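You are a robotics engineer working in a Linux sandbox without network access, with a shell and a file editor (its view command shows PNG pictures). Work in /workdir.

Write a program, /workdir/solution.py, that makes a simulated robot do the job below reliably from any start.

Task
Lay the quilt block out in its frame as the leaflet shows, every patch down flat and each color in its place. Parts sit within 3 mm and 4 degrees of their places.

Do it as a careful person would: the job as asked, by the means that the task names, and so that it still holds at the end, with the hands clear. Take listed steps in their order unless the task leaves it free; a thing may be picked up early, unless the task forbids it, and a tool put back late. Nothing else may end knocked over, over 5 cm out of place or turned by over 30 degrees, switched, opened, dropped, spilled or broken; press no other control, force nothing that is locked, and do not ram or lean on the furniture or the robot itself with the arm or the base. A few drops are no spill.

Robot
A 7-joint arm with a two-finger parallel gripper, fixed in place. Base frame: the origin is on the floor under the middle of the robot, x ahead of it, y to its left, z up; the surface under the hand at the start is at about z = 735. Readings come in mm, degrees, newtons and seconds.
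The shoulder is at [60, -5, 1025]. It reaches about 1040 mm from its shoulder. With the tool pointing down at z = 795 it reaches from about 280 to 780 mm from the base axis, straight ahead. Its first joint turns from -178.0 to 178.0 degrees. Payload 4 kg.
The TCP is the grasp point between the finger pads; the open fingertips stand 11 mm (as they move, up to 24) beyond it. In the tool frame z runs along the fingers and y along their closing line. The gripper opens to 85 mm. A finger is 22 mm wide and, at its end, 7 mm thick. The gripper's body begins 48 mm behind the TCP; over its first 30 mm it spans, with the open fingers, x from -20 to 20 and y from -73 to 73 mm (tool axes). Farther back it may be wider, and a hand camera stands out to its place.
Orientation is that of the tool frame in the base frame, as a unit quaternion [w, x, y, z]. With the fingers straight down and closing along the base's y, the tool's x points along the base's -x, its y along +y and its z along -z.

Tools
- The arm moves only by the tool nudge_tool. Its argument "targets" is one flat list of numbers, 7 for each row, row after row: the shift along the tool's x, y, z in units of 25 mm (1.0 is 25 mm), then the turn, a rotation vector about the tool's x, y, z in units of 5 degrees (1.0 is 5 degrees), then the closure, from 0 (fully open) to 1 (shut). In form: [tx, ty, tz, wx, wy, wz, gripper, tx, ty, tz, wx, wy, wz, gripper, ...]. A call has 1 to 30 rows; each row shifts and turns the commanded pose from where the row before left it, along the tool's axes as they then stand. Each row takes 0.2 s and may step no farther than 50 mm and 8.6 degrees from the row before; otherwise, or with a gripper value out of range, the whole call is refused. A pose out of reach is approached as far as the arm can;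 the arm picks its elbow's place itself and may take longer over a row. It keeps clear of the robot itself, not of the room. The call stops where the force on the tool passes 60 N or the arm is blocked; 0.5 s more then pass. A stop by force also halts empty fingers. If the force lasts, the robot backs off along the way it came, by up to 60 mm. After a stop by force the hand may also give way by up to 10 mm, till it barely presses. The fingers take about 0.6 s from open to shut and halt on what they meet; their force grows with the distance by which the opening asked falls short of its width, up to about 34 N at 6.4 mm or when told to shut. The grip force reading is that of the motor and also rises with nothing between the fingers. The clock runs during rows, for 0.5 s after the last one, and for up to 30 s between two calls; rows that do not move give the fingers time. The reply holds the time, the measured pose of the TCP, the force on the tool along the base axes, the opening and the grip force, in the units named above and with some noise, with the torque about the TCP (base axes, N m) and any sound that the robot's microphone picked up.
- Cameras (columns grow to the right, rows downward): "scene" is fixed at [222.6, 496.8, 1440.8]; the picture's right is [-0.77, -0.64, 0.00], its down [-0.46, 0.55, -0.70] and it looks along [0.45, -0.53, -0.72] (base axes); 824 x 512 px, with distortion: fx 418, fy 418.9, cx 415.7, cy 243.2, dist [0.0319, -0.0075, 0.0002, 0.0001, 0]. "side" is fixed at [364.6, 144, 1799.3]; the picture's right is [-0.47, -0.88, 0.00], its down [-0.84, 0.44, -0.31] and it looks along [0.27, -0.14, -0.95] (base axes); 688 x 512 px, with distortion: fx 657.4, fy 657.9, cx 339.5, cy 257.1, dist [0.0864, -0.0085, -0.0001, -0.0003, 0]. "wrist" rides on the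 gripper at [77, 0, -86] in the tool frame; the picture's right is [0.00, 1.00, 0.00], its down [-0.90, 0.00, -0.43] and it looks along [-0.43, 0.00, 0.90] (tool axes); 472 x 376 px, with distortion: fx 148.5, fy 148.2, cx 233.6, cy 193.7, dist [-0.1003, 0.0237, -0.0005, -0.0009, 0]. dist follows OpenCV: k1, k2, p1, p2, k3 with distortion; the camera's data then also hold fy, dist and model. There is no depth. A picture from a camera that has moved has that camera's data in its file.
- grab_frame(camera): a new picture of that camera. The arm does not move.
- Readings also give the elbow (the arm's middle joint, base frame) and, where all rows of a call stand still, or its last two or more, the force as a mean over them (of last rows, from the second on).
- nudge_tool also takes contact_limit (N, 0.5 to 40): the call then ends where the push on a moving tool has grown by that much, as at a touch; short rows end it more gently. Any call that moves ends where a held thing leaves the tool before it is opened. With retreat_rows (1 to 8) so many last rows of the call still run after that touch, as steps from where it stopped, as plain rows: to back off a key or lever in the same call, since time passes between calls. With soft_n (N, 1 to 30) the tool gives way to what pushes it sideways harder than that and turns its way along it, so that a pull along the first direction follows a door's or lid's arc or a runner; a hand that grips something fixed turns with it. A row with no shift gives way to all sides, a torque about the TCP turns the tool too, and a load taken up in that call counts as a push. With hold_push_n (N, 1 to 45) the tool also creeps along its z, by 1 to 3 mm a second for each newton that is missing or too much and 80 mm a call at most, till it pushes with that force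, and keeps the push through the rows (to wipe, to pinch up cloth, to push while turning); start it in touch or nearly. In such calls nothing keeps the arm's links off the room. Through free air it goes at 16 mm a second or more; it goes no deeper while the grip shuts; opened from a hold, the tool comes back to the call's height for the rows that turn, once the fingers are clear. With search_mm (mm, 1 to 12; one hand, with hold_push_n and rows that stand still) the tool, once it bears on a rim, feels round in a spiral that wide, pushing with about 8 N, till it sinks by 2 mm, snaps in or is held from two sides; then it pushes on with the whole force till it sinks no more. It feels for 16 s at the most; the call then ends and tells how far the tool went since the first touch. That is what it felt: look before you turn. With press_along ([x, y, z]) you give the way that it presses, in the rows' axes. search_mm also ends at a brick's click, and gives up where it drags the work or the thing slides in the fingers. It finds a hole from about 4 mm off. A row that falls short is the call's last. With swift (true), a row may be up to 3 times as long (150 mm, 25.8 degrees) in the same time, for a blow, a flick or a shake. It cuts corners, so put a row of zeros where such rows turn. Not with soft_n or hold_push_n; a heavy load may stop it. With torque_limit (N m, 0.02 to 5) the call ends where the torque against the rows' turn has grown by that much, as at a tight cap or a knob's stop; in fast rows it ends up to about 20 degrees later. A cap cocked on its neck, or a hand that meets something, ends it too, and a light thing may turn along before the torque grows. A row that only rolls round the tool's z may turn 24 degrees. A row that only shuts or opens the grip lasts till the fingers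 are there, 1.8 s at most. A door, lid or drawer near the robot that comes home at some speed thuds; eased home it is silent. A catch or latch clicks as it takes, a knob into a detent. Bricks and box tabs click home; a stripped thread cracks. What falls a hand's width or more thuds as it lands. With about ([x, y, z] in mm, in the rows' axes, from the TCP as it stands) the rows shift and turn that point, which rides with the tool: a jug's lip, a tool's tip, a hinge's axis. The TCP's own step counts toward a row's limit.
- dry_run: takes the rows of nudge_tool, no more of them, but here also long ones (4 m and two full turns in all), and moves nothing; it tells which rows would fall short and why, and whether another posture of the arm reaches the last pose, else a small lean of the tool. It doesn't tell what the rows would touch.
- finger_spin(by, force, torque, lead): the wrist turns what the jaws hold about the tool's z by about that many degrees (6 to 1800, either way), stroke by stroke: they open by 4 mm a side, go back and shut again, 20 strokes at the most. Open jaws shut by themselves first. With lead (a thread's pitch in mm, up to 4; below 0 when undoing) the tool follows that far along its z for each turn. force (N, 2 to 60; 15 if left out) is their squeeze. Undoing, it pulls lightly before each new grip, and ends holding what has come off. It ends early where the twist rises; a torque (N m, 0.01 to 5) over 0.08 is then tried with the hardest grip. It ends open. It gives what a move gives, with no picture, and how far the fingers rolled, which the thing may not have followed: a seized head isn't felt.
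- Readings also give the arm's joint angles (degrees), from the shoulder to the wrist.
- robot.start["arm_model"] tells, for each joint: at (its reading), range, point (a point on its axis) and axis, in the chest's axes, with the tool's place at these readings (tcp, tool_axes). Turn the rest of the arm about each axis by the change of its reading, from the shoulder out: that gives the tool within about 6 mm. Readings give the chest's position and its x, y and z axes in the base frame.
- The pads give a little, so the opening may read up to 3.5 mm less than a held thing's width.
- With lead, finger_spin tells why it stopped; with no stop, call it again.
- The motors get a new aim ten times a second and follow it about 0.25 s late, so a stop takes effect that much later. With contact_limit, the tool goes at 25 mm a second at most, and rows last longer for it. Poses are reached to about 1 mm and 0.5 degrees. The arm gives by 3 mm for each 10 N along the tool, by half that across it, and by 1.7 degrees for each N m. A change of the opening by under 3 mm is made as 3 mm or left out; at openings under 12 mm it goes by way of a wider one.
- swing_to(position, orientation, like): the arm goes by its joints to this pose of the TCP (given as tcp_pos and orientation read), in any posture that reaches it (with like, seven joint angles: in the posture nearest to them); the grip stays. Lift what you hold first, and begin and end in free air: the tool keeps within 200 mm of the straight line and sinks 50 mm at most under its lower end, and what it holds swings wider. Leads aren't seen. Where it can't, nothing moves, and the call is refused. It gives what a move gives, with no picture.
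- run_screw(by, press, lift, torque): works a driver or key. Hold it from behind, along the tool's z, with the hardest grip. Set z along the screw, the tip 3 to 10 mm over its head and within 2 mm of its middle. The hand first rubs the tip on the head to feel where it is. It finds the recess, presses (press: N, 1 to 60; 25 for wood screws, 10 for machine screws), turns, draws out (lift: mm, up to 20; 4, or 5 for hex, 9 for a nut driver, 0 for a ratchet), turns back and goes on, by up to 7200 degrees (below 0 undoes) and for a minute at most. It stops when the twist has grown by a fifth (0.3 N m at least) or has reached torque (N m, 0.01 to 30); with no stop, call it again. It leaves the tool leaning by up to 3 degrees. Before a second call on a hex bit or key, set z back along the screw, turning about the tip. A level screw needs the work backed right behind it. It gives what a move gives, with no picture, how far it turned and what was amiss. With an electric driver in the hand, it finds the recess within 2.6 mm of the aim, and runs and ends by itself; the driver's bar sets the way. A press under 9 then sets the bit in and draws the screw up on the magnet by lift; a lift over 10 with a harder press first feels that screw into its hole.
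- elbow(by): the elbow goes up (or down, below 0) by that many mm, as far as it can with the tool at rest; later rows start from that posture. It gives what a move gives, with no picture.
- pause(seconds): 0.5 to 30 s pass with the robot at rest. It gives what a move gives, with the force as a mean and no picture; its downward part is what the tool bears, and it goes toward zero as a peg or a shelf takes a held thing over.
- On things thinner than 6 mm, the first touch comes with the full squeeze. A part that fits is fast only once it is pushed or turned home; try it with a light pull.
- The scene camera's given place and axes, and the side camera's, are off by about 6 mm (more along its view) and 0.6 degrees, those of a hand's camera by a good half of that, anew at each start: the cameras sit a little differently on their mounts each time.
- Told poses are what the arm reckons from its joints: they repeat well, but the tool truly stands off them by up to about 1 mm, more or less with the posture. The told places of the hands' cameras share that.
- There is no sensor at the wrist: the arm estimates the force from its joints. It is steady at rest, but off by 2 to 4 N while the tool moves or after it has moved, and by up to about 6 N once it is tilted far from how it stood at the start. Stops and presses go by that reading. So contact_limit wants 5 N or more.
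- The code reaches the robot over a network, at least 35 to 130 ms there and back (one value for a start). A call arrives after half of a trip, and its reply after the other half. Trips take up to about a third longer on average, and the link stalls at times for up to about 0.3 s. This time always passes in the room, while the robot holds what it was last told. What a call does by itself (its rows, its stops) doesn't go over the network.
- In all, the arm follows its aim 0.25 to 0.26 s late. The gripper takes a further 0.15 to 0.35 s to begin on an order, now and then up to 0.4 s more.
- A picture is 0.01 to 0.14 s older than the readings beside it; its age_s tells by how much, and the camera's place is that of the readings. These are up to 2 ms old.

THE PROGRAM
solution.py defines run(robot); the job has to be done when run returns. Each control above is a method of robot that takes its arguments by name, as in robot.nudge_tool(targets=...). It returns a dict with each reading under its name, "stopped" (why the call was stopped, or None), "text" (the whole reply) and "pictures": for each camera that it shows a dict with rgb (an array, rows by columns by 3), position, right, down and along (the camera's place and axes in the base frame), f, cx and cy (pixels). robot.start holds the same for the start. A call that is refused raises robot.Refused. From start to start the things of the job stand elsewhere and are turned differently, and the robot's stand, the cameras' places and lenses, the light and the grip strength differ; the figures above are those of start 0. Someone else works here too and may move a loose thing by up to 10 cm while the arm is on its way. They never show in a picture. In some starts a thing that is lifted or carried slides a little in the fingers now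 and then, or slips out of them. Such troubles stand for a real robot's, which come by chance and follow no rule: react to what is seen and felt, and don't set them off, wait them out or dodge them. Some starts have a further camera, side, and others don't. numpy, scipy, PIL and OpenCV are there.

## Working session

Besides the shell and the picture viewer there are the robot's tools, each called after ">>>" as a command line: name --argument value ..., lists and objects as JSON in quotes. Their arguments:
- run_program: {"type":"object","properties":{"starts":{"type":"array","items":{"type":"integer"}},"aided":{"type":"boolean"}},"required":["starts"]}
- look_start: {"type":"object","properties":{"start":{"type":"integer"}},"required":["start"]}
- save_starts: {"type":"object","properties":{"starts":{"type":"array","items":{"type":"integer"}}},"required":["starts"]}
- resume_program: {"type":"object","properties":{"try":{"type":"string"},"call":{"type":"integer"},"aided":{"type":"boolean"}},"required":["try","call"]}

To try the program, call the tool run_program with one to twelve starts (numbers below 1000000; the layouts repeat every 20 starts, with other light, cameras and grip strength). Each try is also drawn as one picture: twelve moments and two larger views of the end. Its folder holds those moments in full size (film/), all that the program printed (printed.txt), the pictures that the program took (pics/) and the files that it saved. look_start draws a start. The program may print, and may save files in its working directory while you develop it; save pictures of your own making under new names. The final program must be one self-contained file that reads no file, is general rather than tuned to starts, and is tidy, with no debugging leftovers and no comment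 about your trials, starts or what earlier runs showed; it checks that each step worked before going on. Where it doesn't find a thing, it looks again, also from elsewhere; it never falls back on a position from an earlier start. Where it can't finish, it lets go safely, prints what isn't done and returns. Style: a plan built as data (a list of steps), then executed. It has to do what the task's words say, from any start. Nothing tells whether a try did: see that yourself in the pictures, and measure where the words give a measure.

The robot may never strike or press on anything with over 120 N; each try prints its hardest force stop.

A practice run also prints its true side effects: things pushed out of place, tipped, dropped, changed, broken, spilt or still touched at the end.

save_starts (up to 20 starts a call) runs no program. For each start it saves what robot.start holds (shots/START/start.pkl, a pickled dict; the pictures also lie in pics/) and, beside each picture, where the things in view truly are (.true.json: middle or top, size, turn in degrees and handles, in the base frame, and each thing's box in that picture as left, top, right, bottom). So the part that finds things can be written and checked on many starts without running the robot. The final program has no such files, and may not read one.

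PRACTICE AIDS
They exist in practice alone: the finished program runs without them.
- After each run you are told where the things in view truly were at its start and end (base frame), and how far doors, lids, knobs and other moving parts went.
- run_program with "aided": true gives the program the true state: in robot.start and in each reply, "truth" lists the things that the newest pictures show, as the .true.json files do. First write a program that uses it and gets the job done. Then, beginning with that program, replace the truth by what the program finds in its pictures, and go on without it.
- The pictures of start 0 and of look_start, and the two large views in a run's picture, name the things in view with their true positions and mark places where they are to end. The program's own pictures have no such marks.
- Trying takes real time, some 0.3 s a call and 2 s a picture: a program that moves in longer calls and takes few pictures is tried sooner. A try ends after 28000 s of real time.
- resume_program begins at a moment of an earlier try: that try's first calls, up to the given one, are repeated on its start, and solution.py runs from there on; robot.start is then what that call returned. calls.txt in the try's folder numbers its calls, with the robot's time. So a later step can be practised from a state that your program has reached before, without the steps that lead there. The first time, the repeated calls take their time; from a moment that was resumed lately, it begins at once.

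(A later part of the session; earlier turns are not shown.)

>>> run_program --starts '[0]'

```text
start 0: the program ran to its end; ended at 1707 s after 1102 calls; force stops 0; side effects: none; picture: runs/005_start0/film.png
truly, at the start (base frame, mm): block frame middle [630.0, 0.0, 754.0], turned -90.0 degrees; large square patch middle [742.0, -360.0, 755.0], turned -86.0 degrees; triangle patch middle [656.0, 316.0, 755.0], turned 2.0 degrees; cream curve patch middle [596.0, 215.0, 755.0], turned -92.0 degrees; navy arch patch middle [745.0, 215.0, 755.0], turned -88.0 degrees; corner square patch middle [750.0, 335.0, 755.0], turned -85.0 degrees; triangle patch middle [535.0, -339.0, 755.0], turned -2.0 degrees; cream curve patch middle [531.0, 215.0, 755.0], turned -87.0 degrees; navy arch patch middle [670.0, 216.0, 755.0], turned -93.0 degrees; corner square patch middle [640.0, -325.0, 755.0], turned -94.0 degrees; triangle patch middle [536.0, 340.0, 755.0], turned -93.0 degrees; cream curve patch middle [596.0, -215.0, 755.0], turned -88.0 degrees; navy arch patch middle [745.0, -214.0, 755.0], turned -92.0 degrees; corner square patch middle [680.0, 395.0, 755.0], turned -96.0 degrees; triangle patch middle [534.0, -390.0, 755.0], turned -178.0 degrees; cream curve patch middle [531.0, -215.0, 755.0], turned -93.0 degrees
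truly, at the end (base frame, mm): block frame middle [619.0, -20.0, 754.0], turned -89.0 degrees; large square patch middle [742.0, -360.0, 755.0], turned -86.0 degrees; triangle patch middle [656.0, 315.0, 755.0], turned 2.0 degrees; cream curve patch middle [553.0, -23.0, 769.0], turned 93.0 degrees; navy arch patch middle [620.0, -101.0, 769.0], turned -178.0 degrees; corner square patch middle [537.0, 58.0, 769.0], turned -89.0 degrees; triangle patch middle [535.0, -339.0, 755.0], turned -2.0 degrees; cream curve patch middle [620.0, -89.0, 769.0], turned -178.0 degrees; navy arch patch middle [538.0, -22.0, 769.0], turned 91.0 degrees; corner square patch middle [697.0, 62.0, 769.0], turned -89.0 degrees; triangle patch middle [536.0, 340.0, 755.0], turned -93.0 degrees; cream curve patch middle [618.0, 46.0, 769.0], turned 5.0 degrees; navy arch patch middle [701.0, -17.0, 769.0], turned -89.0 degrees; corner square patch middle [701.0, -98.0, 769.0], turned -178.0 degrees; triangle patch middle [534.0, -390.0, 755.0], turned -178.0 degrees; cream curve patch middle [687.0, -17.0, 769.0], turned -87.0 degrees
83]  examine [699.47 -93.4  764.11] 2.0 0.87 33
  grasp 0.0 lean 0 twist -64.0 at [699.7  -93.73 762.98] from above [ 0.07  0.07  0.21  0.02  0.01 -0.57]
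  width 11.8 [ 0.29 -0.66  0.22  0.06 -0.1   0.19]
    [pic 284]    held firm [ 1.28 -0.15  0.07  0.    0.02  0.4 ] 1.0 4 free [ 0.98 -0.06  0.76  0.01  0.39  0.43] 1.0
    SHIFT
    frame [ 0.22  0.01  0.02 -0.   -0.    0.04] 1.0 6 6
      settle [-0.01  1.27  0.4   0.32  0.05 -0.08]
      settle [-0.11  0.57  0.4   0.32  0.05 -0.08]
      settle [-0.11 -1.93 -0.6  -0.34  0.11 -0.08]
      settle [-0.11 -0.73  0.3  -0.41  0.02 -0.08]
  slid [ 0.04 -0.59  0.   -0.   -0.   -0.24]
    [pic 285]    [pic 286]    frame [ 1.07 -3.05  0.08 -0.06 -0.04 -0.88] 0.87 75 86
  check [-0.71  2.71  0.    0.    0.    1.18] 0.95 free [-0.09  0.24  0.41  1.52  0.74  0.08] 0.89 OFF [1.25 0.94] crowd 2.43
    [pic 287]    [pic 288]  examine [699.54 -95.86 762.81] 2.1 0.97 37
  grasp 0.0 lean 0 twist -64.0 at [699.69 -96.05 762.84] from above [ 0.05  0.01  0.13  0.02  0.01 -0.31]
  width 11.8 [-0.01 -0.32  0.26  0.09  0.14  0.26]
    [pic 289]    held firm [ 0.51 -0.08  0.03  0.    0.01 -0.27] 1.0 4 free [ 0.32 -0.06  0.45  0.02  0.15 -0.41] 1.0
    frame [ 0.23  0.01  0.02 -0.   -0.    0.2 ] 1.0 6 6
      settle [-0.58  0.67  0.1   0.16  0.02  0.25]
      settle [ 0.02 -0.03  0.2  -0.11 -0.34 -0.26]
      settle [ 0.32 -0.33  0.3  -0.12  0.23 -0.  ]
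      settle [ 0.22 -0.23  0.3  -0.12  0.23 -0.  ]
  slid [ 0.18 -0.35  0.    0.   -0.   -0.  ]
    [pic 290]    [pic 291]    frame [ 0.36 -0.62 -0.03 -0.08 -0.06 -0.39] 0.87 73 84
  check [-0.51  0.67  0.    0.    0.   -0.22] 0.95 free [-0.17  0.37  1.3   1.47  1.01  0.85] 0.83 OFF [0.81 0.22] crowd 0.4
Not done: inspect the block after each corner square is laid
Not done: lay the far navy arch
Not done: lay the left navy arch
Not done: lay the near navy arch
Not done: lay the right navy arch
Not done: inspect the block after each arch is laid
Not done: lay the far cream curve
Not done: lay the left cream curve
Not done: lay the near cream curve
Not done: lay the right cream curve
Not done: inspect the block after each curve is laid
Not done: lay the far left pink triangle
Not done: lay the near left teal triangle
Not done: lay the near right pink triangle
Not done: lay the far right teal triangle
Not done: inspect the block after each triangle is laid
Not done: lay the middle yellow large square
Not done: inspect the block after each large square is laid
cpu 227.11806820799998
```

```bash
cd /workdir; grep -v -e settle runs/005_start0/printed.txt | sed 's/    \[pic \([0-9]*\)\]/[\1]/g; s/  */ /g' | head -150 | cut -c1-200; grep -n Setback runs/005_start0/printed.txt | cut -c1-220
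```

```text
[0][1][2][3][4][5]calibrated [ 0.81 -1.41 -0.73 0.23 -0.01 -0.03 0. -0.69 -0.24] [629.45 -0.24 761.17] [-0.05 0.15 -0.42] 0.9872521246458924 [0.96 1. 1.05]
[6] frame [0.09 0.08 0.18 0. 0.01 0.01] 1.0 142 142
 stopped: stopped in row 15: the [629.9 -0.5 781.7] 13.7
floor -3.466877270781424 757.7 [ 0.81 -2.9 2.4 ]
[7][8] loose arch navy [ 753.8 -216.5 748.5] -2.4
 loose arch navy [753.7 213.2 748.6] 1.6
 loose arch navy [ 679.1 -216. 748.6] 2.5
 loose arch navy [678.8 213.8 748.8] -3.4
 loose corner square pink [749.6 333.2 748.9] 4.4
 loose corner square pink [680.1 393.7 748.8] -6.2
 loose corner square teal [ 633. -395.5 748.7] 2.5
 loose corner square teal [ 638.6 -325.5 748.7] -3.8
 loose curve cream [ 594.8 -214.9 748.8] 1.6
 loose curve cream [594.3 214.3 748.7] -2.3
 loose curve cream [529.4 216.5 748.7] 3.4
 loose curve cream [ 530. -216.6 748.7] -4.6
 loose large square yellow [ 739.8 -361.1 748.8] 48.5
 loose triangle pink [ 543.4 -329.7 748.7] -2.1
 loose triangle pink [ 522.7 -399.7 748.8] -178.2
 loose triangle teal [664.7 323.6 748.7] 1.6
 loose triangle teal [544.7 329.9 748.7] -93.1
far left teal corner square
[9][10] examine [ 638.97 -325.23 748.78] 0.3 0.92 36
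 grasp 0.2 lean 0 twist -50.0 at [ 638.98 -325.27 748.78] from above [ 0.07 0.02 -0.1 0.02 -0.01 -0.02]
 width 11.8 [-0.19 -0.13 -0.28 0.15 0.01 -0.28]
[11] held firm [ 0.88 -0.46 0.06 0.01 0.02 -0.45] 1.0 4 free [-0.07 -0.46 2.16 0.12 0.45 -1.57] 1.0
 frame [-0.55 0.76 0.42 -0.09 -0.12 0.01] 1.0 156 156
 stopped: stopped in row 10: the [706.4 75.7 789.9] 11.8
[12] held firm [ 0.67 -0.36 0.05 0.01 0.01 -0.38] 1.0 4 free [-0.11 -0.36 1.69 0.09 0.37 -1.03] 1.0
 frame [ 0.2 -0.03 0.25 -0.14 -0.12 0.02] 0.99 118 119
 touch entry [-3. -3.] 3.6 off [-0.11 -0.88 0.04 0.03 -0.05 -0.14] 3.6 arm [ 0.06 -0.76 -0.19 -0.03 -0.05 -0.16]
 slid [ 0.13 -0.11 0. 0. -0. -0.14]
[13][14] frame [-0.26 -0.66 0.15 0.05 -0.03 -0.04] 1.0 135 135
 check [-0.27 -0.09 0. 0. 0. -0.29] 1.0 free [ 0.07 0.15 -0.13 0.77 0.03 0.27] 0.86 OFF [1.04 0.43] crowd 0.34
near left pink corner square
[15][16] examine [749.47 334.1 749.76] 1.1 0.86 32
 grasp 1.8 lean 12 twist -6.0 at [749.53 334.12 748.99] from above [-0.01 0.07 -0.18 0.01 0.02 0.32]
 width 11.8 [ 0.08 -0.32 0.19 -0.16 0.17 0.01]
[17] held firm [-0.69 -0.45 0.01 0. -0. -0.48] 1.0 4 free [-1.08 -0.42 1.48 0.04 0.44 -0.92] 1.0
 frame [-0.22 -0.6 -0.35 0.07 0.09 -0.01] 1.0 175 175
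 stopped: stopped in row 10: the [548.9 75.5 792.8] 11.8
[18] held firm [-0.7 -0.29 -0. 0. -0. 0.05] 1.0 4 free [-0.94 -0.28 0.92 0.02 0.28 -0.18] 1.0
 frame [ 0.09 0.17 -0.35 0.07 -0.03 0.01] 1.0 127 127
 touch entry [ 3. -3.] 3.6 off [ 0.08 -0.38 0.64 -0.12 0.08 0.32] 3.6 arm [ 0.1 -0.1 0.47 -0.12 -0.04 0.08]
 slid [-0.02 -0.15 -0. 0. 0. -0.16]
[19][20] frame [-0.44 -0.57 0.12 0.03 -0.01 0.01] 1.0 118 118
 check [0.39 0.14 0. 0. 0. 0.17] 1.0 free [ 0. 0.07 0.22 -0.13 0.41 0.04] 0.89 OFF [1.03 0.01] crowd 0.38
near right teal corner square
[21][22] examine [ 634.02 -395.08 748.45] 0.8 0.95 36
 grasp 0.1 lean 0 twist -38.0 at [ 634.02 -395.23 748.74] from above [ 0.12 0.04 -0.14 0.02 -0.01 0.16]
 width 11.8 [-0.92 0.24 -0.74 -0.09 -0.09 0.25]
[23] held firm [ 1.03 -0.37 0.06 0.01 0.02 -0.19] 0.75 3 free [ 0.17 -0.51 2.38 0.14 0.51 -1.99] 0.75
 frame [ 1.17 0.01 -0.22 0. 0.04 0.13] 1.0 64 64
 stopped: stopped in row 10: the [552.4 -77.8 789.5] 11.8
[24] held firm [ 0.38 -0.1 0.02 0. 0.01 -0.32] 1.0 4 free [ 0.17 -0.08 0.45 0.02 0.12 -0.48] 1.0
 frame [ 0.08 0.26 -0.09 0.02 -0.09 -0.05] 1.0 43 43
 touch entry [3. 3.] 3.6 off [ 0.22 -0.89 0.02 -0.14 0.08 -0.28] 2.6 arm [ 0.26 -0.16 -0.02 -0.13 -0.05 -0.27]
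 slid [ 0.54 -0.01 0. -0. 0. 0.2 ]
[25][26] frame [-1.36 -1.03 0.05 0.03 -0.12 -0.18] 1.0 111 111
 check [0.85 0.36 0. 0. 0. 0.01] 1.0 free [-0.07 0.06 -0.25 0.28 1.09 0.15] 0.92 OFF [0.73 0.21] crowd 1.45
[27][28] examine [548.93 -80.67 762.48] 0.9 0.92 35
 grasp 0.0 lean 0 twist -66.0 at [549.06 -80.69 762.67] from above [ 0.16 0.04 -0.25 0.01 -0. -0.16]
 width 11.8 [-0.48 -0.3 -0.27 0.04 0.22 -0.22]
[29] held firm [ 2.17 -0.58 0.13 0.01 0.04 -0.06] 1.0 4 free [ 0.82 -0.53 3.01 0.14 0.86 -0.88] 1.0
 SLIP
 frame [ 0.16 0.48 -0.05 0.04 -0.07 -0.03] 1.0 41 41
 slid [-0.58 0.09 0. -0. -0. -0.18]
[30][31] frame [-2. -1.66 -0.08 0. -0.09 0.21] 1.0 108 108
 check [0.74 0.83 0. 0. 0. 0.12] 1.0 free [ 0.05 0.02 -0.18 -0. 0.33 0.07] 0.89 OFF [0.74 0.05] crowd 0.94
far right pink corner square
[32][33] examine [679.33 394.02 749.55] 0.5 0.81 30
 grasp 1.4 lean 8 twist 57.0 at [679.35 394.1 748.86] from above [-0.03 0.1 -0.3 -0. -0. -0.14]
 width 12.6 [-0.8 -0.04 0.38 0.21 0.15 0.27]
[34] held firm [-0.23 -0.01 -0.1 -0. -0.02 0.29] 1.0 5 free [ 0.24 -0.02 -1.48 -0.01 -0.48 0.37] 1.0
 frame [ 0.67 1.68 0.09 0.02 -0.01 -0.02] 1.0 41 41
 stopped: stopped in row 10: the [702.3 -79.2 792.2] 12.6
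[35] held firm [-0.49 -0.07 -0.02 -0. -0.01 0.1 ] 1.0 5 free [-0.49 -0.08 -0.08 0. -0.05 0.08] 1.0
 frame [ 0.36 0.17 0.19 -0. -0.01 0.01] 1.0 26 26
 touch entry [-3. 3.] 3.6 off [ 1.09 -0.41 0.19 -0.07 -0.2 -0.4 ] 2.4 arm [ 1.23 -0.22 0.27 -0.1 -0.19 -0.3 ]
 slid [ 0.95 -0.84 0. -0. 0. 0.05]
[36][37] frame [ 0.62 -1.63 0.01 -0.07 -0.04 -0.07] 1.0 126 126
 check [-1.34 1.15 0. 0. 0. -0.37] 1.0 free [-0.04 0.21 -0.91 0.54 0.47 0.29] 0.89 OFF [0.78 0.31] crowd 0.49
[38][39] frame [-1.63 0.16 0.05 0.01 -0.02 -0.04] 1.0 139 139
 frame [ 1.48 -0.9 -0.02 0.09 -0.02 0.01] 1.0 138 138
 inspect far left teal corner square [-0.57 0.07 -1.57] 0.73 free [ 0.96 0.35 -0.7 0.96 -1.88 2.22] 0.93 rise 0.41 OFF [0.19 0.77] [0.79 2. ]
 inspect near left pink corner square [ 0.13 -0.11 -0.03] 0.9 free [ 0.29 -0.15 0.42 0.66 2.24 0.05] 0.97 rise 1.91 OFF [-0.39 0.78] [0.88 0.02]
 inspect near right teal corner square [ 0.03 -0.23 0.08] 0.86 free [ 0.23 0.11 0.33 -0.36 0.95 0.07] 0.93 rise 1.13 OFF [-0.71 -0.2 ] [0.74 0.03]
 inspect far right pink corner square [-0.72 0.03 -0.4 ] 0.67 free [ 2.11 -0.18 -1.95 -0.32 -3.16 -0.17] 0.93 rise -0.72 OFF [-0.21 -0.56] [0.6 0.72]
far navy arch
[40][41] examine [ 753.81 -215.45 748.04] 0.9 0.95 60
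 grasp 0.7 lean 4 twist 15.0 at [ 753.87 -215.5 748.41] from above [ 0.08 0.15 -0.19 -0.01 -0. -0.16]
 width 12.6 [-0.21 0.33 -0.04 0.01 -0.16 -0.25]
[42] held firm [ 0.71 -0.25 -0.21 -0.02 0.03 0.14] 1.0 10 free [ 0.83 -0.17 -0.4 -0.24 0.84 0.03] 1.0
 frame [ 0. 1.37 -0.19 0.06 0.02 0.34] 1.0 12 12
 stopped: stopped in row 10: the [717. -2.9 790.6] 12.6
[43] held firm [ 1.03 -0.13 0.24 -0.02 0. 0.55] 0.8 8 free [-0.02 -0.56 2.25 -0.73 0.52 0.18] 1.0
 SLIP
 frame [-0. 0.07 -0.04 0. 0. -0.07] 1.0 7 7
 touch entry [-2.25 0. ] 1.0 off [ 1.16 -0.05 2.22 0.66 -0.07 -0.2 ] 1.0 arm [ 0.99 -0.44 0.06 -0.1 0.42 -0.38]
 stopped: stopped in row 8: the [716.3 -3. 791.1] 12.6
[44] held firm [-0.54 -0.72 -0.2 -0.06 0.01 -0.06] 1.0 10 free [-0.5 -0.5 -0.35 -0.55 0.37 -0.3 ] 1.0
 frame [-0. 0.04 -0.03 0. 0.01 0. ] 1.0 7 7
 touch entry [-2.25 0. ] 1.0 off [ 0.68 -0.15 2.62 0.01 0.03 -0.26] 1.0 arm [ 0.43 -0.45 2.72 -0.03 0.04 -0.23]
 stopped: stopped in row 10: the [716.2 -3.1 790.6] 12.6
[45] held firm [-0.45 -0.77 -0.13 -0.07 0. -0.02] 1.0 10 free [-0.41 -0.53 -0.24 -0.6 -0.02 -0.28] 1.0
 frame [ 0. 0.09 -0.04 0.01 0. -0.03] 1.0 7 7
 touch entry [-2.25 0. ] 1.0 off [ 0.54 -0.22 2.16 0.12 0.04 -0.21] 0.8 arm [ 0.6 -0.25 2.12 0.12 0.03 -0.26]
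 slid [ 0.08 -0.31 0. -0. 0. 0.13]
[46][47] frame [-0.12 -0.51 -0.2 0.02 0.02 -0.25] 1.0 108 108
 check [-0.29 -0.14 0. 0. 0. 0.12] 0.86 free [-0.07 0.37 2.24 1.82 0.53 0.18] 0.79 OFF [0.75 0.26] crowd 0.7
left navy arch
[48][49] examine [ 678.65 -215.43 748.26] 1.0 0.93 62
 grasp 0.3 lean 0 twist 22.0 at [ 678.75 -215.44 748.55] from above [-0.01 0.11 -0.05 -0.02 -0. -0.12]
 width 12.6 [ 0.53 -0.08 0.35 -0.17 -0.16 0. ]
[50] held firm [ 0.13 0.01 -0.07 0. 0. 0.08] 0.9 9 free [ 0.19 -0.01 -0.18 -0.01 -0.03 0.07] 0.9
 frame [-0.56 0. -0.17 -0.01 0.03 0.14] 1.0 13 13
 stopped: stopped in row 10: the [627.3 86.8 790.3] 12.6
[51] held firm [-0.04 -0.2 0.37 -0.02 -0.03 -0.24] 0.8 8 free [-0.87 0.1 1.72 0.07 0.17 -0.19] 1.0
 SLIP
 frame [-0.12 0. -0.04 0.01 0.01 0.01] 1.0 8 8
 touch entry [ 0. -2.25] 1.0 off [-0.1 0.41 1.58 -0.11 -0.21 0.18] 1.0 arm [-0.4 -0.4 -0.01 -0.25 -0.16 0.42]
 slid [-0.1 -0.14 0. 0. 0. -0.3 ]
[52][53] frame [-0.35 -0.27 -0.22 0.01 0.02 -0.11] 1.0 120 120
 check [-0.46 -0.15 0. 0. 0. 0.53] 0.86 free [ 0.27 -0.12 2.57 -0.04 -0.87 -0.19] 0.79 OFF [0.76 0.23] crowd 0.59
near navy arch
[54][55] examine [679.66 214.17 748.59] 0.1 0.91 62
 grasp 3.4 lean 0 twist 153.0 at [679.64 214.16 748.67] from above [ 0.03 0.23 -0.17 0.03 0. -0.02]
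 width 12.6 [ 0.26 -0.06 -0.67 0.22 -0.12 0.22]
[56] held firm [ 0.85 0.21 -0.33 -0.03 0.14 0.69] 0.88 15 free [ 1.23 -0.07 -1.1 -0.07 3.52 0.27] 1.0
 frame [ 0.56 -0.24 -0.08 0.02 -0.02 0.04] 1.0 127 127
 stopped: stopped in row 10: the [538.9 -1.6 789.7] 12.6
[57] held firm [ 0.2 0.16 0.44 -0.05 0.28 0.51] 0.94 16 free [-0.01 0.19 0.52 -0.12 2.37 0.45] 0.94
 frame [ 0.12 -0.18 -0.13 0.03 -0.12 0.01] 0.99 92 93
 touch entry [2.5 0.5] 1.0 off [ 0.3 0.26 0.47 -0.07 0.07 -0.11] 0.6 arm [ 0.11 0.11 -0.13 -0.07 0.04 -0.01]
 slid [ 0.11 0.19 0. 0. 0. -0.11]
[58][59] frame [-0.89 -0.45 -0.14 0.03 0.03 -0.02] 1.0 81 81
 check [-0.19 -0.53 0. 0. 0. -0.09] 0.81 free [ 0.2 0.3 0.78 1.02 -0.28 -0.45] 0.85 OFF [0.95 0.2 ] crowd 0.43
right navy arch
[60][61] examine [754.14 214.24 748.6 ] 0.6 0.91 59
 grasp 0.9 lean 4 twist -16.0 at [754.09 214.23 748.58] from above [ 0.05 0.21 -0.34 0.03 -0.02 -0.11]
 width 12.6 [-0.6 -0.02 0.6 -0.02 0.01 -0.11]
[62] held firm [0.2 0.19 0. 0.02 0.03 0.35] 1.0 10 free [0.16 0.13 0.08 0.08 3.26 0.41] 1.0
 frame [ 1.39 -0. 0.18 -0.02 -0.06 0.27] 1.0 12 12
 stopped: stopped in row 10: the [627.9 -91. 791.5] 12.6
[63] held firm [ 0.72 -0.02 0.41 -0. -0.02 -0.1 ] 1.0 10 free [ 0.27 0.11 1.39 0.12 -0.42 -0.03] 1.0
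 frame [-0.22 0. -0.24 0.01 0.01 -0.12] 1.0 8 8
 touch entry [-0.25 2.5 ] 1.0 off [ 0.69 -0.03 0.36 -0.02 -0.03 0.02] 0.4 arm [ 0.21 -0.29 -0.31 -0.01 0.05 0.13]
 slid [ 0.66 -0.91 0. -0. -0. 0.02]
[64][65] frame [-0.41 -2.25 -0.15 0.01 -0.02 -0.14] 1.0 94 94
 check [-0.25 0.96 0. 0. 0. 0.01] 0.84 free [-0.1 0.1 1.28 0.6 0.86 -0.09] 0.7 OFF [0.86 0.03] crowd 0.41
327:Setback in 'inspect the block after each curve is laid': not in place: near left pink corner square, far navy arch, left navy arch, near navy arch, far cream curve
386:Setback in 'inspect the block after each corner square is laid': not in place: near right teal corner square, near left pink corner square
466:Setback in 'inspect the block after each corner square is laid': not in place: near left pink corner square, near right teal corner square
658:Setback in 'inspect the block after each corner square is laid': not in place: far right pink corner square, near left pink corner square
738:Setback in 'inspect the block after each corner square is laid': not in place: near right teal corner square, near left pink corner square
909:Setback in 'lay the near navy arch': the patch does not go down
943:Setback in 'lay the near navy arch': the patch has moved
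1026:Setback in 'inspect the block after each arch is laid': not in place: left cream curve, far right pink corner square, near right teal corner square
1141:Setback in 'inspect the block after each corner square is laid': not in place: near right teal corner square, far right pink corner square
```

View /workdir/runs/005_start0/film.png

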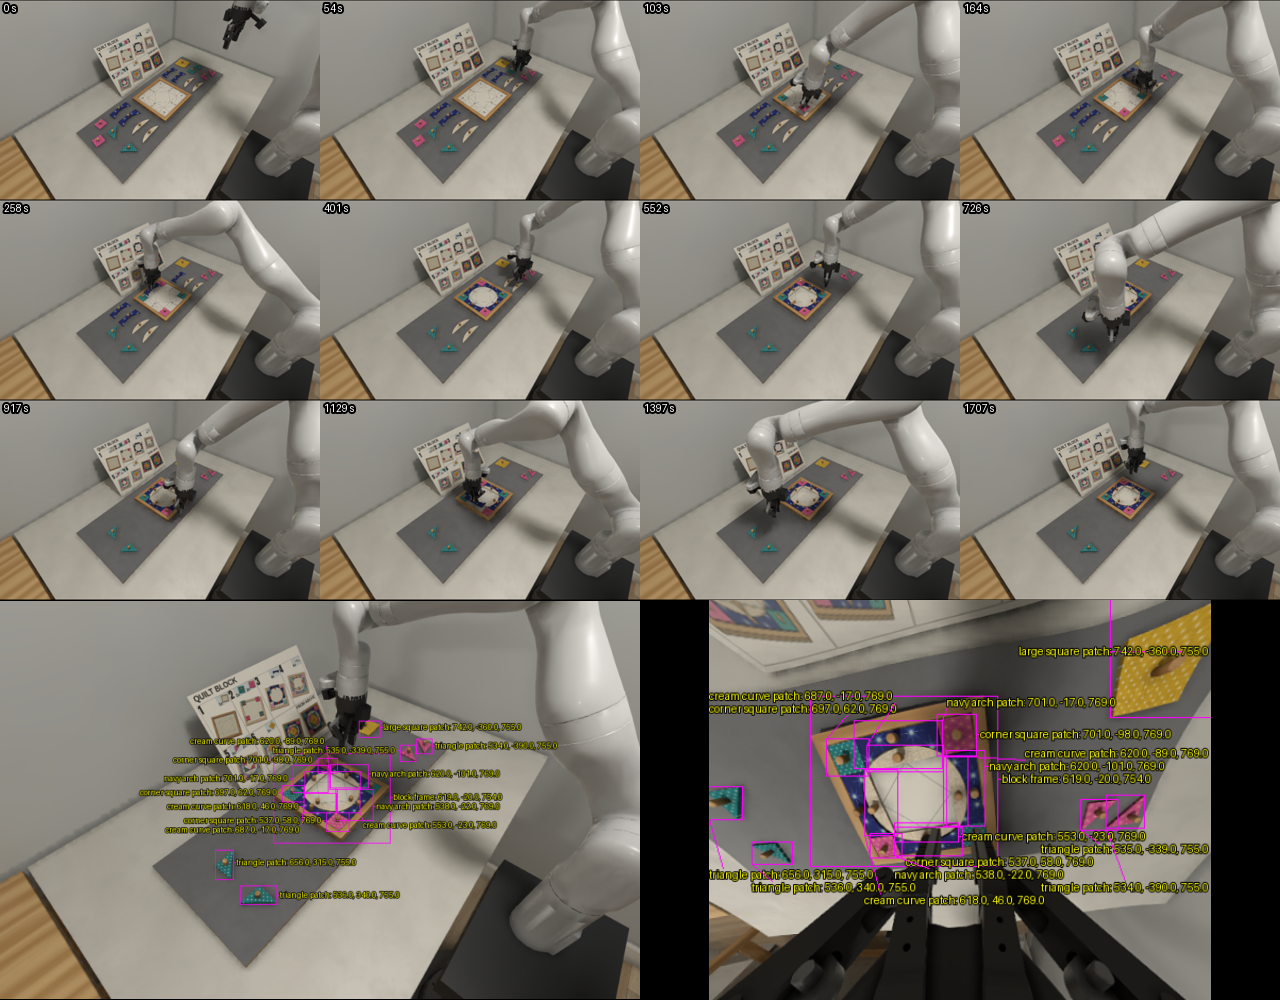

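```bash
cd /workdir; grep -e settle -e touch -e slid runs/005_start0/printed.txt | head -130 | sed 's/  */ /g; s/touch entry.*arm/TOUCH arm/' | awk '{ if ($1=="settle") {sub(/ settle /,""); gsub(/[\[\]]/,""); printf "(%5.2f %5.2f %5.2f|%5.2f) ", $1,$2,$3,$6} else print $0}' | cut -c1-220;  sed -n '230,327p' runs/005_start0/printed.txt | grep -v settle | sed 's/    \[pic \([0-9]*\)\]/[\1]/g; s/  */ /g' | cut -c1-190
```

```text
( 0.46 -0.56 -0.49|-0.16) ( 0.46 -0.56 -0.39|-0.16) ( 0.36  0.84  0.41|-0.16) ( 0.16  0.74 -0.09| 0.41)  TOUCH arm [ 0.06 -0.76 -0.19 -0.03 -0.05 -0.16]
(-0.34 -0.36  0.00|-0.14) (-0.24 -0.36  0.20|-0.14) (-0.24 -0.36  0.20|-0.14) ( 0.26  0.04  0.00| 0.43)  slid [ 0.13 -0.11 0. 0. -0. -0.14]
(-0.20  0.10  0.37| 0.05)  TOUCH arm [ 0.1 -0.1 0.47 -0.12 -0.04 0.08]
( 0.27 -0.22  0.10| 0.30) ( 0.37 -0.22 -0.10|-0.16) (-0.03 -0.12  0.10|-0.16)  slid [-0.02 -0.15 -0. 0. 0. -0.16]
(-0.74 -0.56 -0.52| 0.21) ( 0.16  0.34 -0.62| 0.21) (-0.64  0.24  0.48|-0.27) ( 0.26 -0.06  0.08| 0.21)  TOUCH arm [ 0.26 -0.16 -0.02 -0.13 -0.05 -0.27]
( 0.54 -0.01 -0.20|-0.12) ( 0.34 -0.11 -0.20|-0.12) (-1.06 -0.11  0.40|-0.28) (-0.26  0.39  0.30| 0.20)  slid [ 0.54 -0.01 0. -0. 0. 0.2 ]
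( 0.77  0.70  0.10|-0.27) (-0.23 -0.40  0.40| 0.14) (-0.23 -0.40  0.30| 0.24) (-0.33 -0.10 -0.70|-0.18)  slid [-0.58 0.09 0. -0. -0. -0.18]
(-0.27  0.18 -0.53| 0.17) (-0.17 -0.02  0.47|-0.26) (-0.47  0.28 -0.43| 0.17) (-0.27  0.18 -0.23| 0.29)  TOUCH arm [ 1.23 -0.22 0.27 -0.1 -0.19 -0.3 ]
(-0.19  0.52  0.20|-0.27) (-0.19  0.32 -0.10|-0.06) (-0.09  0.32 -0.10|-0.06) ( 0.81 -0.88  0.00| 0.09)  slid [ 0.95 -0.84 0. -0. 0. 0.05]
(-0.41  0.56  0.16| 0.09) ( 0.39 -0.34  0.16| 0.09) (-0.51  0.26  0.06| 0.07) (-0.41  0.16 -0.14| 0.07)  TOUCH arm [ 0.99 -0.44 0.06 -0.1 0.42 -0.38]
( 0.63  0.25 -0.18|-0.22) ( 0.53  0.35 -0.08|-0.23) (-0.27  0.05 -0.08| 0.23) (-0.27  0.05 -0.08| 0.23)  TOUCH arm [ 0.43 -0.45 2.72 -0.03 0.04 -0.23]
( 0.20 -0.05  0.52|-0.26) (-0.40 -1.25 -0.08| 0.21) (-0.00  0.35  0.02| 0.20) ( 0.20  0.35  0.22|-0.26)  TOUCH arm [ 0.6 -0.25 2.12 0.12 0.03 -0.26]
(-0.31 -0.10  0.40|-0.21) (-0.01 -0.40 -0.50| 0.13) ( 0.09 -0.20  0.90| 0.13) ( 0.09 -0.20 -0.50| 0.13)  slid [ 0.08 -0.31 0. -0. 0. 0.13]
( 0.60  0.00 -0.21| 0.26) (-0.80  0.00 -1.11|-0.14) ( 0.40  0.40  0.29|-0.14) ( 0.30  0.40  0.19|-0.14)  TOUCH arm [-0.4 -0.4 -0.01 -0.25 -0.16 0.42]
( 0.10 -0.14  0.60| 0.18) ( 0.10 -0.24  0.60| 0.10) (-0.30 -0.04 -0.80| 0.18) (-0.00 -0.24  0.30| 0.10)  slid [-0.1 -0.14 0. 0. 0. -0.3 ]
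(-0.59  0.41 -0.03| 0.22) ( 0.31 -0.39  0.47|-0.35) (-0.09  0.31 -0.63|-0.01) ( 0.11  0.21  0.17| 0.10)  TOUCH arm [ 0.11 0.11 -0.13 -0.07 0.04 -0.01]
( 0.41  0.15  0.00|-0.11) ( 0.31  0.15 -0.10|-0.11) ( 0.01  0.25  0.00|-0.11)  slid [ 0.11 0.19 0. 0. 0. -0.11]
(-0.99  0.51 -0.01|-0.11) (-0.29 -0.29 -0.21|-0.11) ( 0.31 -0.09 -0.21| 0.13) ( 0.11  0.01 -0.61| 0.13)  TOUCH arm [ 0.21 -0.29 -0.31 -0.01 0.05 0.13]
( 0.45  1.67  0.20| 0.02) ( 0.65  0.37  0.60| 0.02) (-0.35 -0.23  0.00| 0.02) (-0.95 -0.63  0.10| 0.02)  slid [ 0.66 -0.91 0. -0. -0. 0.02]
( 0.06 -0.36 -0.36| 0.08) (-0.14 -0.16  0.14| 0.08)  TOUCH arm [-0.54 0.34 0.24 -0.02 -0.12 0.08]
(-1.72  0.41  0.20|-0.20) ( 0.88  0.01 -0.10| 0.26) ( 0.78  0.01  0.20| 0.26) (-0.52  0.11  0.30|-0.32)  slid [ 0.78 0.12 0. 0. -0. 0.21]
(-0.06 -0.06 -0.52| 0.12)  TOUCH arm [ 0.04 0.14 -0.12 -0.23 -0.13 0.12]
( 0.21 -1.44  0.40|-0.06) ( 0.11 -1.34  0.40|-0.06) ( 0.01  0.66  0.10|-0.06) (-0.29  0.56 -0.60| 0.02)  slid [-0.31 0.8 0. -0. 0. 0.01]
(-0.82 -0.17  0.40|-0.06) ( 0.98  0.03  0.40|-0.06) (-0.32  0.03 -0.70|-0.06) (-0.32  0.03  0.50|-0.06)  TOUCH arm [ 0.08 -0.07 0.4 0.02 0.03 -0.06]
( 0.50 -0.56  0.50| 0.12) ( 0.30 -0.16  0.20|-0.11) ( 0.30 -0.16  0.00|-0.11) ( 0.30 -0.06  0.00|-0.11)  slid [ 0.02 0.28 -0. -0. -0. 0.24]
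(-0.59  0.12 -0.34|-0.06) (-0.49  0.12 -0.14|-0.06) ( 0.71  0.32 -0.04|-0.06) (-0.09 -0.48  0.26|-0.06)  TOUCH arm [-0.09 -0.08 0.66 0.21 0.06 -0.06]
(-0.15  0.88  0.00| 0.20) ( 0.05  0.58 -0.10| 0.20) (-0.15  0.68 -0.20| 0.20) ( 0.25  0.18 -0.10|-0.04)  slid [ 0.11 0.12 0. 0. -0. -0.04]
( 0.41 -0.17 -0.40|-0.13) ( 0.21 -0.57 -0.40| 0.18) (-0.09 -0.07  1.00| 0.12) ( 0.21 -0.37 -0.10| 0.02)  slid [-0.13 -0.28 0. -0. -0. 0.02]
 inspect near navy arch [-0.26 0.26 -0.04] 0.82 free [ 0.03 -0.02 0.1 0.14 -0.4 -0.06] 0.82 rise 0.82 OFF [-1.14 -0.08] [1.14 0.23]
 inspect right navy arch [-0.04 -0.02 0.03] 0.85 free [-0.07 0.1 0.19 0.2 0.26 -0.21] 0.89 rise 1.23 OFF [ 0.38 -0.77] [0.86 0.05]
far cream curve
[68][69] examine [ 529.51 -215.42 748.7 ] 0.2 1.0 56
 grasp 0.1 lean 0 twist 21.0 at [ 529.5 -215.4 748.68] from above [ 0.03 0.18 -0.26 -0. 0.02 -0.02]
 width 12.6 [ 0.3 -0.11 -0.18 0.12 0. -0.15]
[70] held firm [-0.43 -0.1 -0.15 -0. 0.12 -0.11] 1.0 12 free [-0.06 -0.25 0.05 -0.09 5.67 -0.09] 1.0
 frame [-0.35 1.22 -0.05 0.06 0.01 0.21] 1.0 19 19
[71] held firm [ 0.17 -0.15 -0.13 -0. 0.05 -1.1 ] 0.42 5 free [ 2.83 0.02 -2.39 -0.28 9.82 -0.46] 0.8
 SLIP
 frame [ 0. 0.2 -0.05 0.01 0.02 -0.07] 1.0 12 12
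 touch entry [-5. 0.25] 3.24 off [-3.52 0.14 -2.08 0.3 -9.89 -0.29] 5.23 arm [-0.54 0.34 0.24 -0.02 -0.12 0.08]
 slid [ 0.78 0.12 0. 0. -0. 0.21]
[72][73] frame [ 3.71 -1.15 -0.3 -0. 0.03 -0.03] 1.0 96 96
 check [-0.62 0.08 0. 0. 0. 0.55] 0.94 free [-0.07 -0. 1.45 -0.38 -2.13 -0.02] 0.8 OFF [1.08 0.76] crowd 0.55
left cream curve
[74][75] examine [ 594.3 -215.26 748.2 ] 0.3 0.98 55
 grasp 0.3 lean 0 twist 24.0 at [ 594.32 -215.23 748.4 ] from above [ 0.06 0.09 -0.58 -0.01 0.01 -0.05]
 width 12.6 [-0.61 0.12 -0.3 -0.1 0.01 -0.12]
[76] held firm [-1.34 0.1 0.01 -0. -0.06 0.26] 0.62 8 free [-2.94 0.34 1.44 -0. -4.81 0.09] 0.73
 SHIFT
 frame [ 0.03 -0.2 0. -0.02 -0. 0.24] 1.0 19 19
 stopped: stopped in row 10: the [629.6 56.1 789.7] 12.6
[77] held firm [ 1.19 -0.09 -0.1 0. 0.09 -0.44] 0.58 7 free [ 2.78 -0.23 -2.69 0.13 1.28 -0.01] 0.83
 SLIP
 frame [ 0.06 0. 0.06 0.01 -0. 0.1 ] 1.0 12 12
 touch entry [-1.5 -5. ] 2.4 off [-0.09 -2.74 -2.9 1.03 -0.26 0.02] 2.4 arm [ 0.04 0.14 -0.12 -0.23 -0.13 0.12]
 slid [-0.31 0.8 0. -0. 0. 0.01]
[78][79] frame [-0.39 2.11 -0.1 0.05 -0.01 -0.2 ] 1.0 84 84
 check [ 0.07 -0.31 0. 0. 0. -0.25] 0.87 free [ 0.06 -0.03 0.65 2.7 0.23 0.01] 0.78 OFF [1.41 0.24] crowd -0.27
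near cream curve
[80][81] examine [594.97 214.27 749.39] 1.2 0.96 53
 grasp 3.2 lean 0 twist 151.0 at [594.95 214.16 749.13] from above [ 0.02 0.05 0.21 0.02 -0.02 -0.06]
 width 12.6 [-0.22 -0.05 0.17 0.1 0.04 -0.29]
[82] held firm [1.02 0.21 0.11 0.01 0.01 0.4 ] 0.8 8 free [0.75 0.15 0.4 0.12 1.41 0.58] 0.8
 frame [ 0.47 0.19 -0.27 0.01 -0.02 0.11] 1.0 82 82
 stopped: stopped in row 10: the [568.2 -4.6 790.6] 12.6
[83] held firm [ 1.12 -0.09 0.08 -0.01 0.03 0.13] 1.0 10 free [ 0.37 -0.2 0.76 -0.21 3.83 0.27] 1.0
 frame [ 0.13 0.17 -0.07 0.03 -0.05 0.02] 1.0 62 62
 touch entry [ 5. -1.] 3.0 off [-0.1 -0.05 0.22 0.01 0.04 -0.22] 2.8 arm [ 0.08 -0.07 0.4 0.02 0.03 -0.06]
 slid [ 0.02 0.28 -0. -0. -0. 0.24]
[84][85] frame [-0.52 -0.78 -0.2 0.04 0.01 -0. ] 1.0 74 74
 check [-0.56 0.13 0. 0. 0. 0.09] 0.77 free [-0.15 0.11 0. -0.16 4.36 -0.03] 0.88 OFF [1.5 0.33] crowd -0.24
right cream curve
[86][87] examine [530.07 214.19 749.71] 0.6 0.96 54
 grasp 0.3 lean 0 twist -22.0 at [530. 214.26 749.21] from above [-0.05 0.1 0.28 -0. 0.02 -0.06]
 width 12.6 [-0.29 0.14 -0.11 0.12 -0.1 0.22]
[88] held firm [-0.81 -0.2 -0.09 -0.01 0.04 -0.06] 0.67 8 free [-0.86 -0.31 0.84 -0.24 5.13 -0.21] 0.62
 frame [ 0.32 0.47 -0.24 0.01 -0.02 0.01] 1.0 19 19
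 stopped: stopped in row 10: the [631.2 -67.1 790.6] 12.6
[89] held firm [-0.28 0.31 -0.13 0.02 0.07 0.46] 0.67 8 free [ 1.12 0.72 -2.28 0.61 1.17 0.68] 0.73
 frame [ 0.44 -0. -0.06 -0.01 -0.03 -0. ] 1.0 12 12
 touch entry [0.25 5. ] 2.0 off [-0.8 0.28 0.43 0.21 0.08 0.2 ] 1.0 arm [-0.09 -0.08 0.66 0.21 0.06 -0.06]
 slid [ 0.11 0.12 0. 0. -0. -0.04]
[90][91] frame [-0.39 -0.75 0.05 -0.04 -0.07 -0.04] 1.0 63 63
 check [-0.11 -0.41 0. 0. 0. -0.19] 0.71 free [-0.14 0.16 2.28 -2.63 0.16 0.01] 0.67 OFF [1.19 0.23] crowd -0.08
[92][93] frame [-1.02 0.26 0.14 0.07 0.02 -0.04] 1.0 76 76
 frame [ 1.38 -0.35 -0.18 0.06 -0.03 -0.02] 1.0 78 78
 inspect far left teal corner square [-0.62 0.1 -0.65] 0.73 free [ 1.32 0.31 -1.19 0.68 -2.3 2. ] 0.87 rise -0.01 OFF [0.14 0.8 ] [0.81 1.08]
 inspect near left pink corner square [-0.5 -0.31 0.4 ] 0.69 free [ 0.73 0.11 2.59 -6.77 -1.73 1.01] 0.79 rise 6.03 OFF [-1.03 0.58] [1.18 0.41]
 inspect near right teal corner square [-0.16 -0.17 -0.03] 0.69 free [ 0.61 0.16 1.44 1.97 -0.44 -0.49] 0.72 rise 2.55 OFF [-0.9 -0.14] [0.91 0.08]
 inspect far right pink corner square [-1.01 0.12 -0.44] 0.67 free [ 3.89 -0.18 -3.74 0.65 -4.9 -2.39] 0.69 rise -1.56 OFF [-0.5 -0.47] [0.68 0.76]
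 inspect far navy arch [3.07 0.74 0.23] 0.88 free [ 2.37 0.13 -5.25 -0.69 -0.73 -0.19] 0.88 rise -4.45 OFF [3.66 0.29] [3.68 0.48]
 inspect left navy arch [ 0.22 1.28 -0.09] 0.74 free [ 0.37 0.11 1.12 -6.89 -0.06 -0.15] 0.8 rise 4.75 OFF [-0.34 1.79] [1.82 0.13]
 inspect near navy arch [-0.58 0.79 0.16] 0.53 free [ -1.52 -0.01 -1.01 -0.46 -10.04 0.41] 0.67 rise 5.01 OFF [-1.46 0.46] [1.53 0.04]
 inspect right navy arch [-0.17 -0.45 -0.1 ] 0.72 free [ 0.02 0.01 0.1 0.9 0.41 -0.2 ] 0.73 rise 1.27 OFF [ 0.24 -1.21] [1.23 0.07]
 inspect far cream curve [ 0.82 -1.73 -1.53] 0.57 free [-2.23 -0.85 3.93 1.43 13.03 0.19] 0.62 rise 7.63 OFF [ 1.88 -1.52] [2.42 0.77]
 inspect left cream curve [ 0.29 0.07 -0.02] 0.93 free [-0.23 -0.07 0.6 2.3 -0.72 0.04] 0.98 rise 1.72 OFF [0.06 1.46] [1.47 0.26]
 inspect near cream curve [ 0.06 -0.4 0.51] 0.62 free [-0.62 0.01 -1.02 -0.96 3.35 0.08] 0.58 rise 0.10 OFF [-1.39 0.01] [1.39 0.84]
 inspect right cream curve [ 0.19 -0.08 0.23] 0.93 free [-0.08 -0.03 0.28 -2.06 -0.17 -0.07] 0.93 rise 1.20 OFF [ 0.19 -1.27] [1.28 0. ]
Setback in 'inspect the block after each curve is laid': not in place: near left pink corner square, far navy arch, left navy arch, near navy arch, far cream curve
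```

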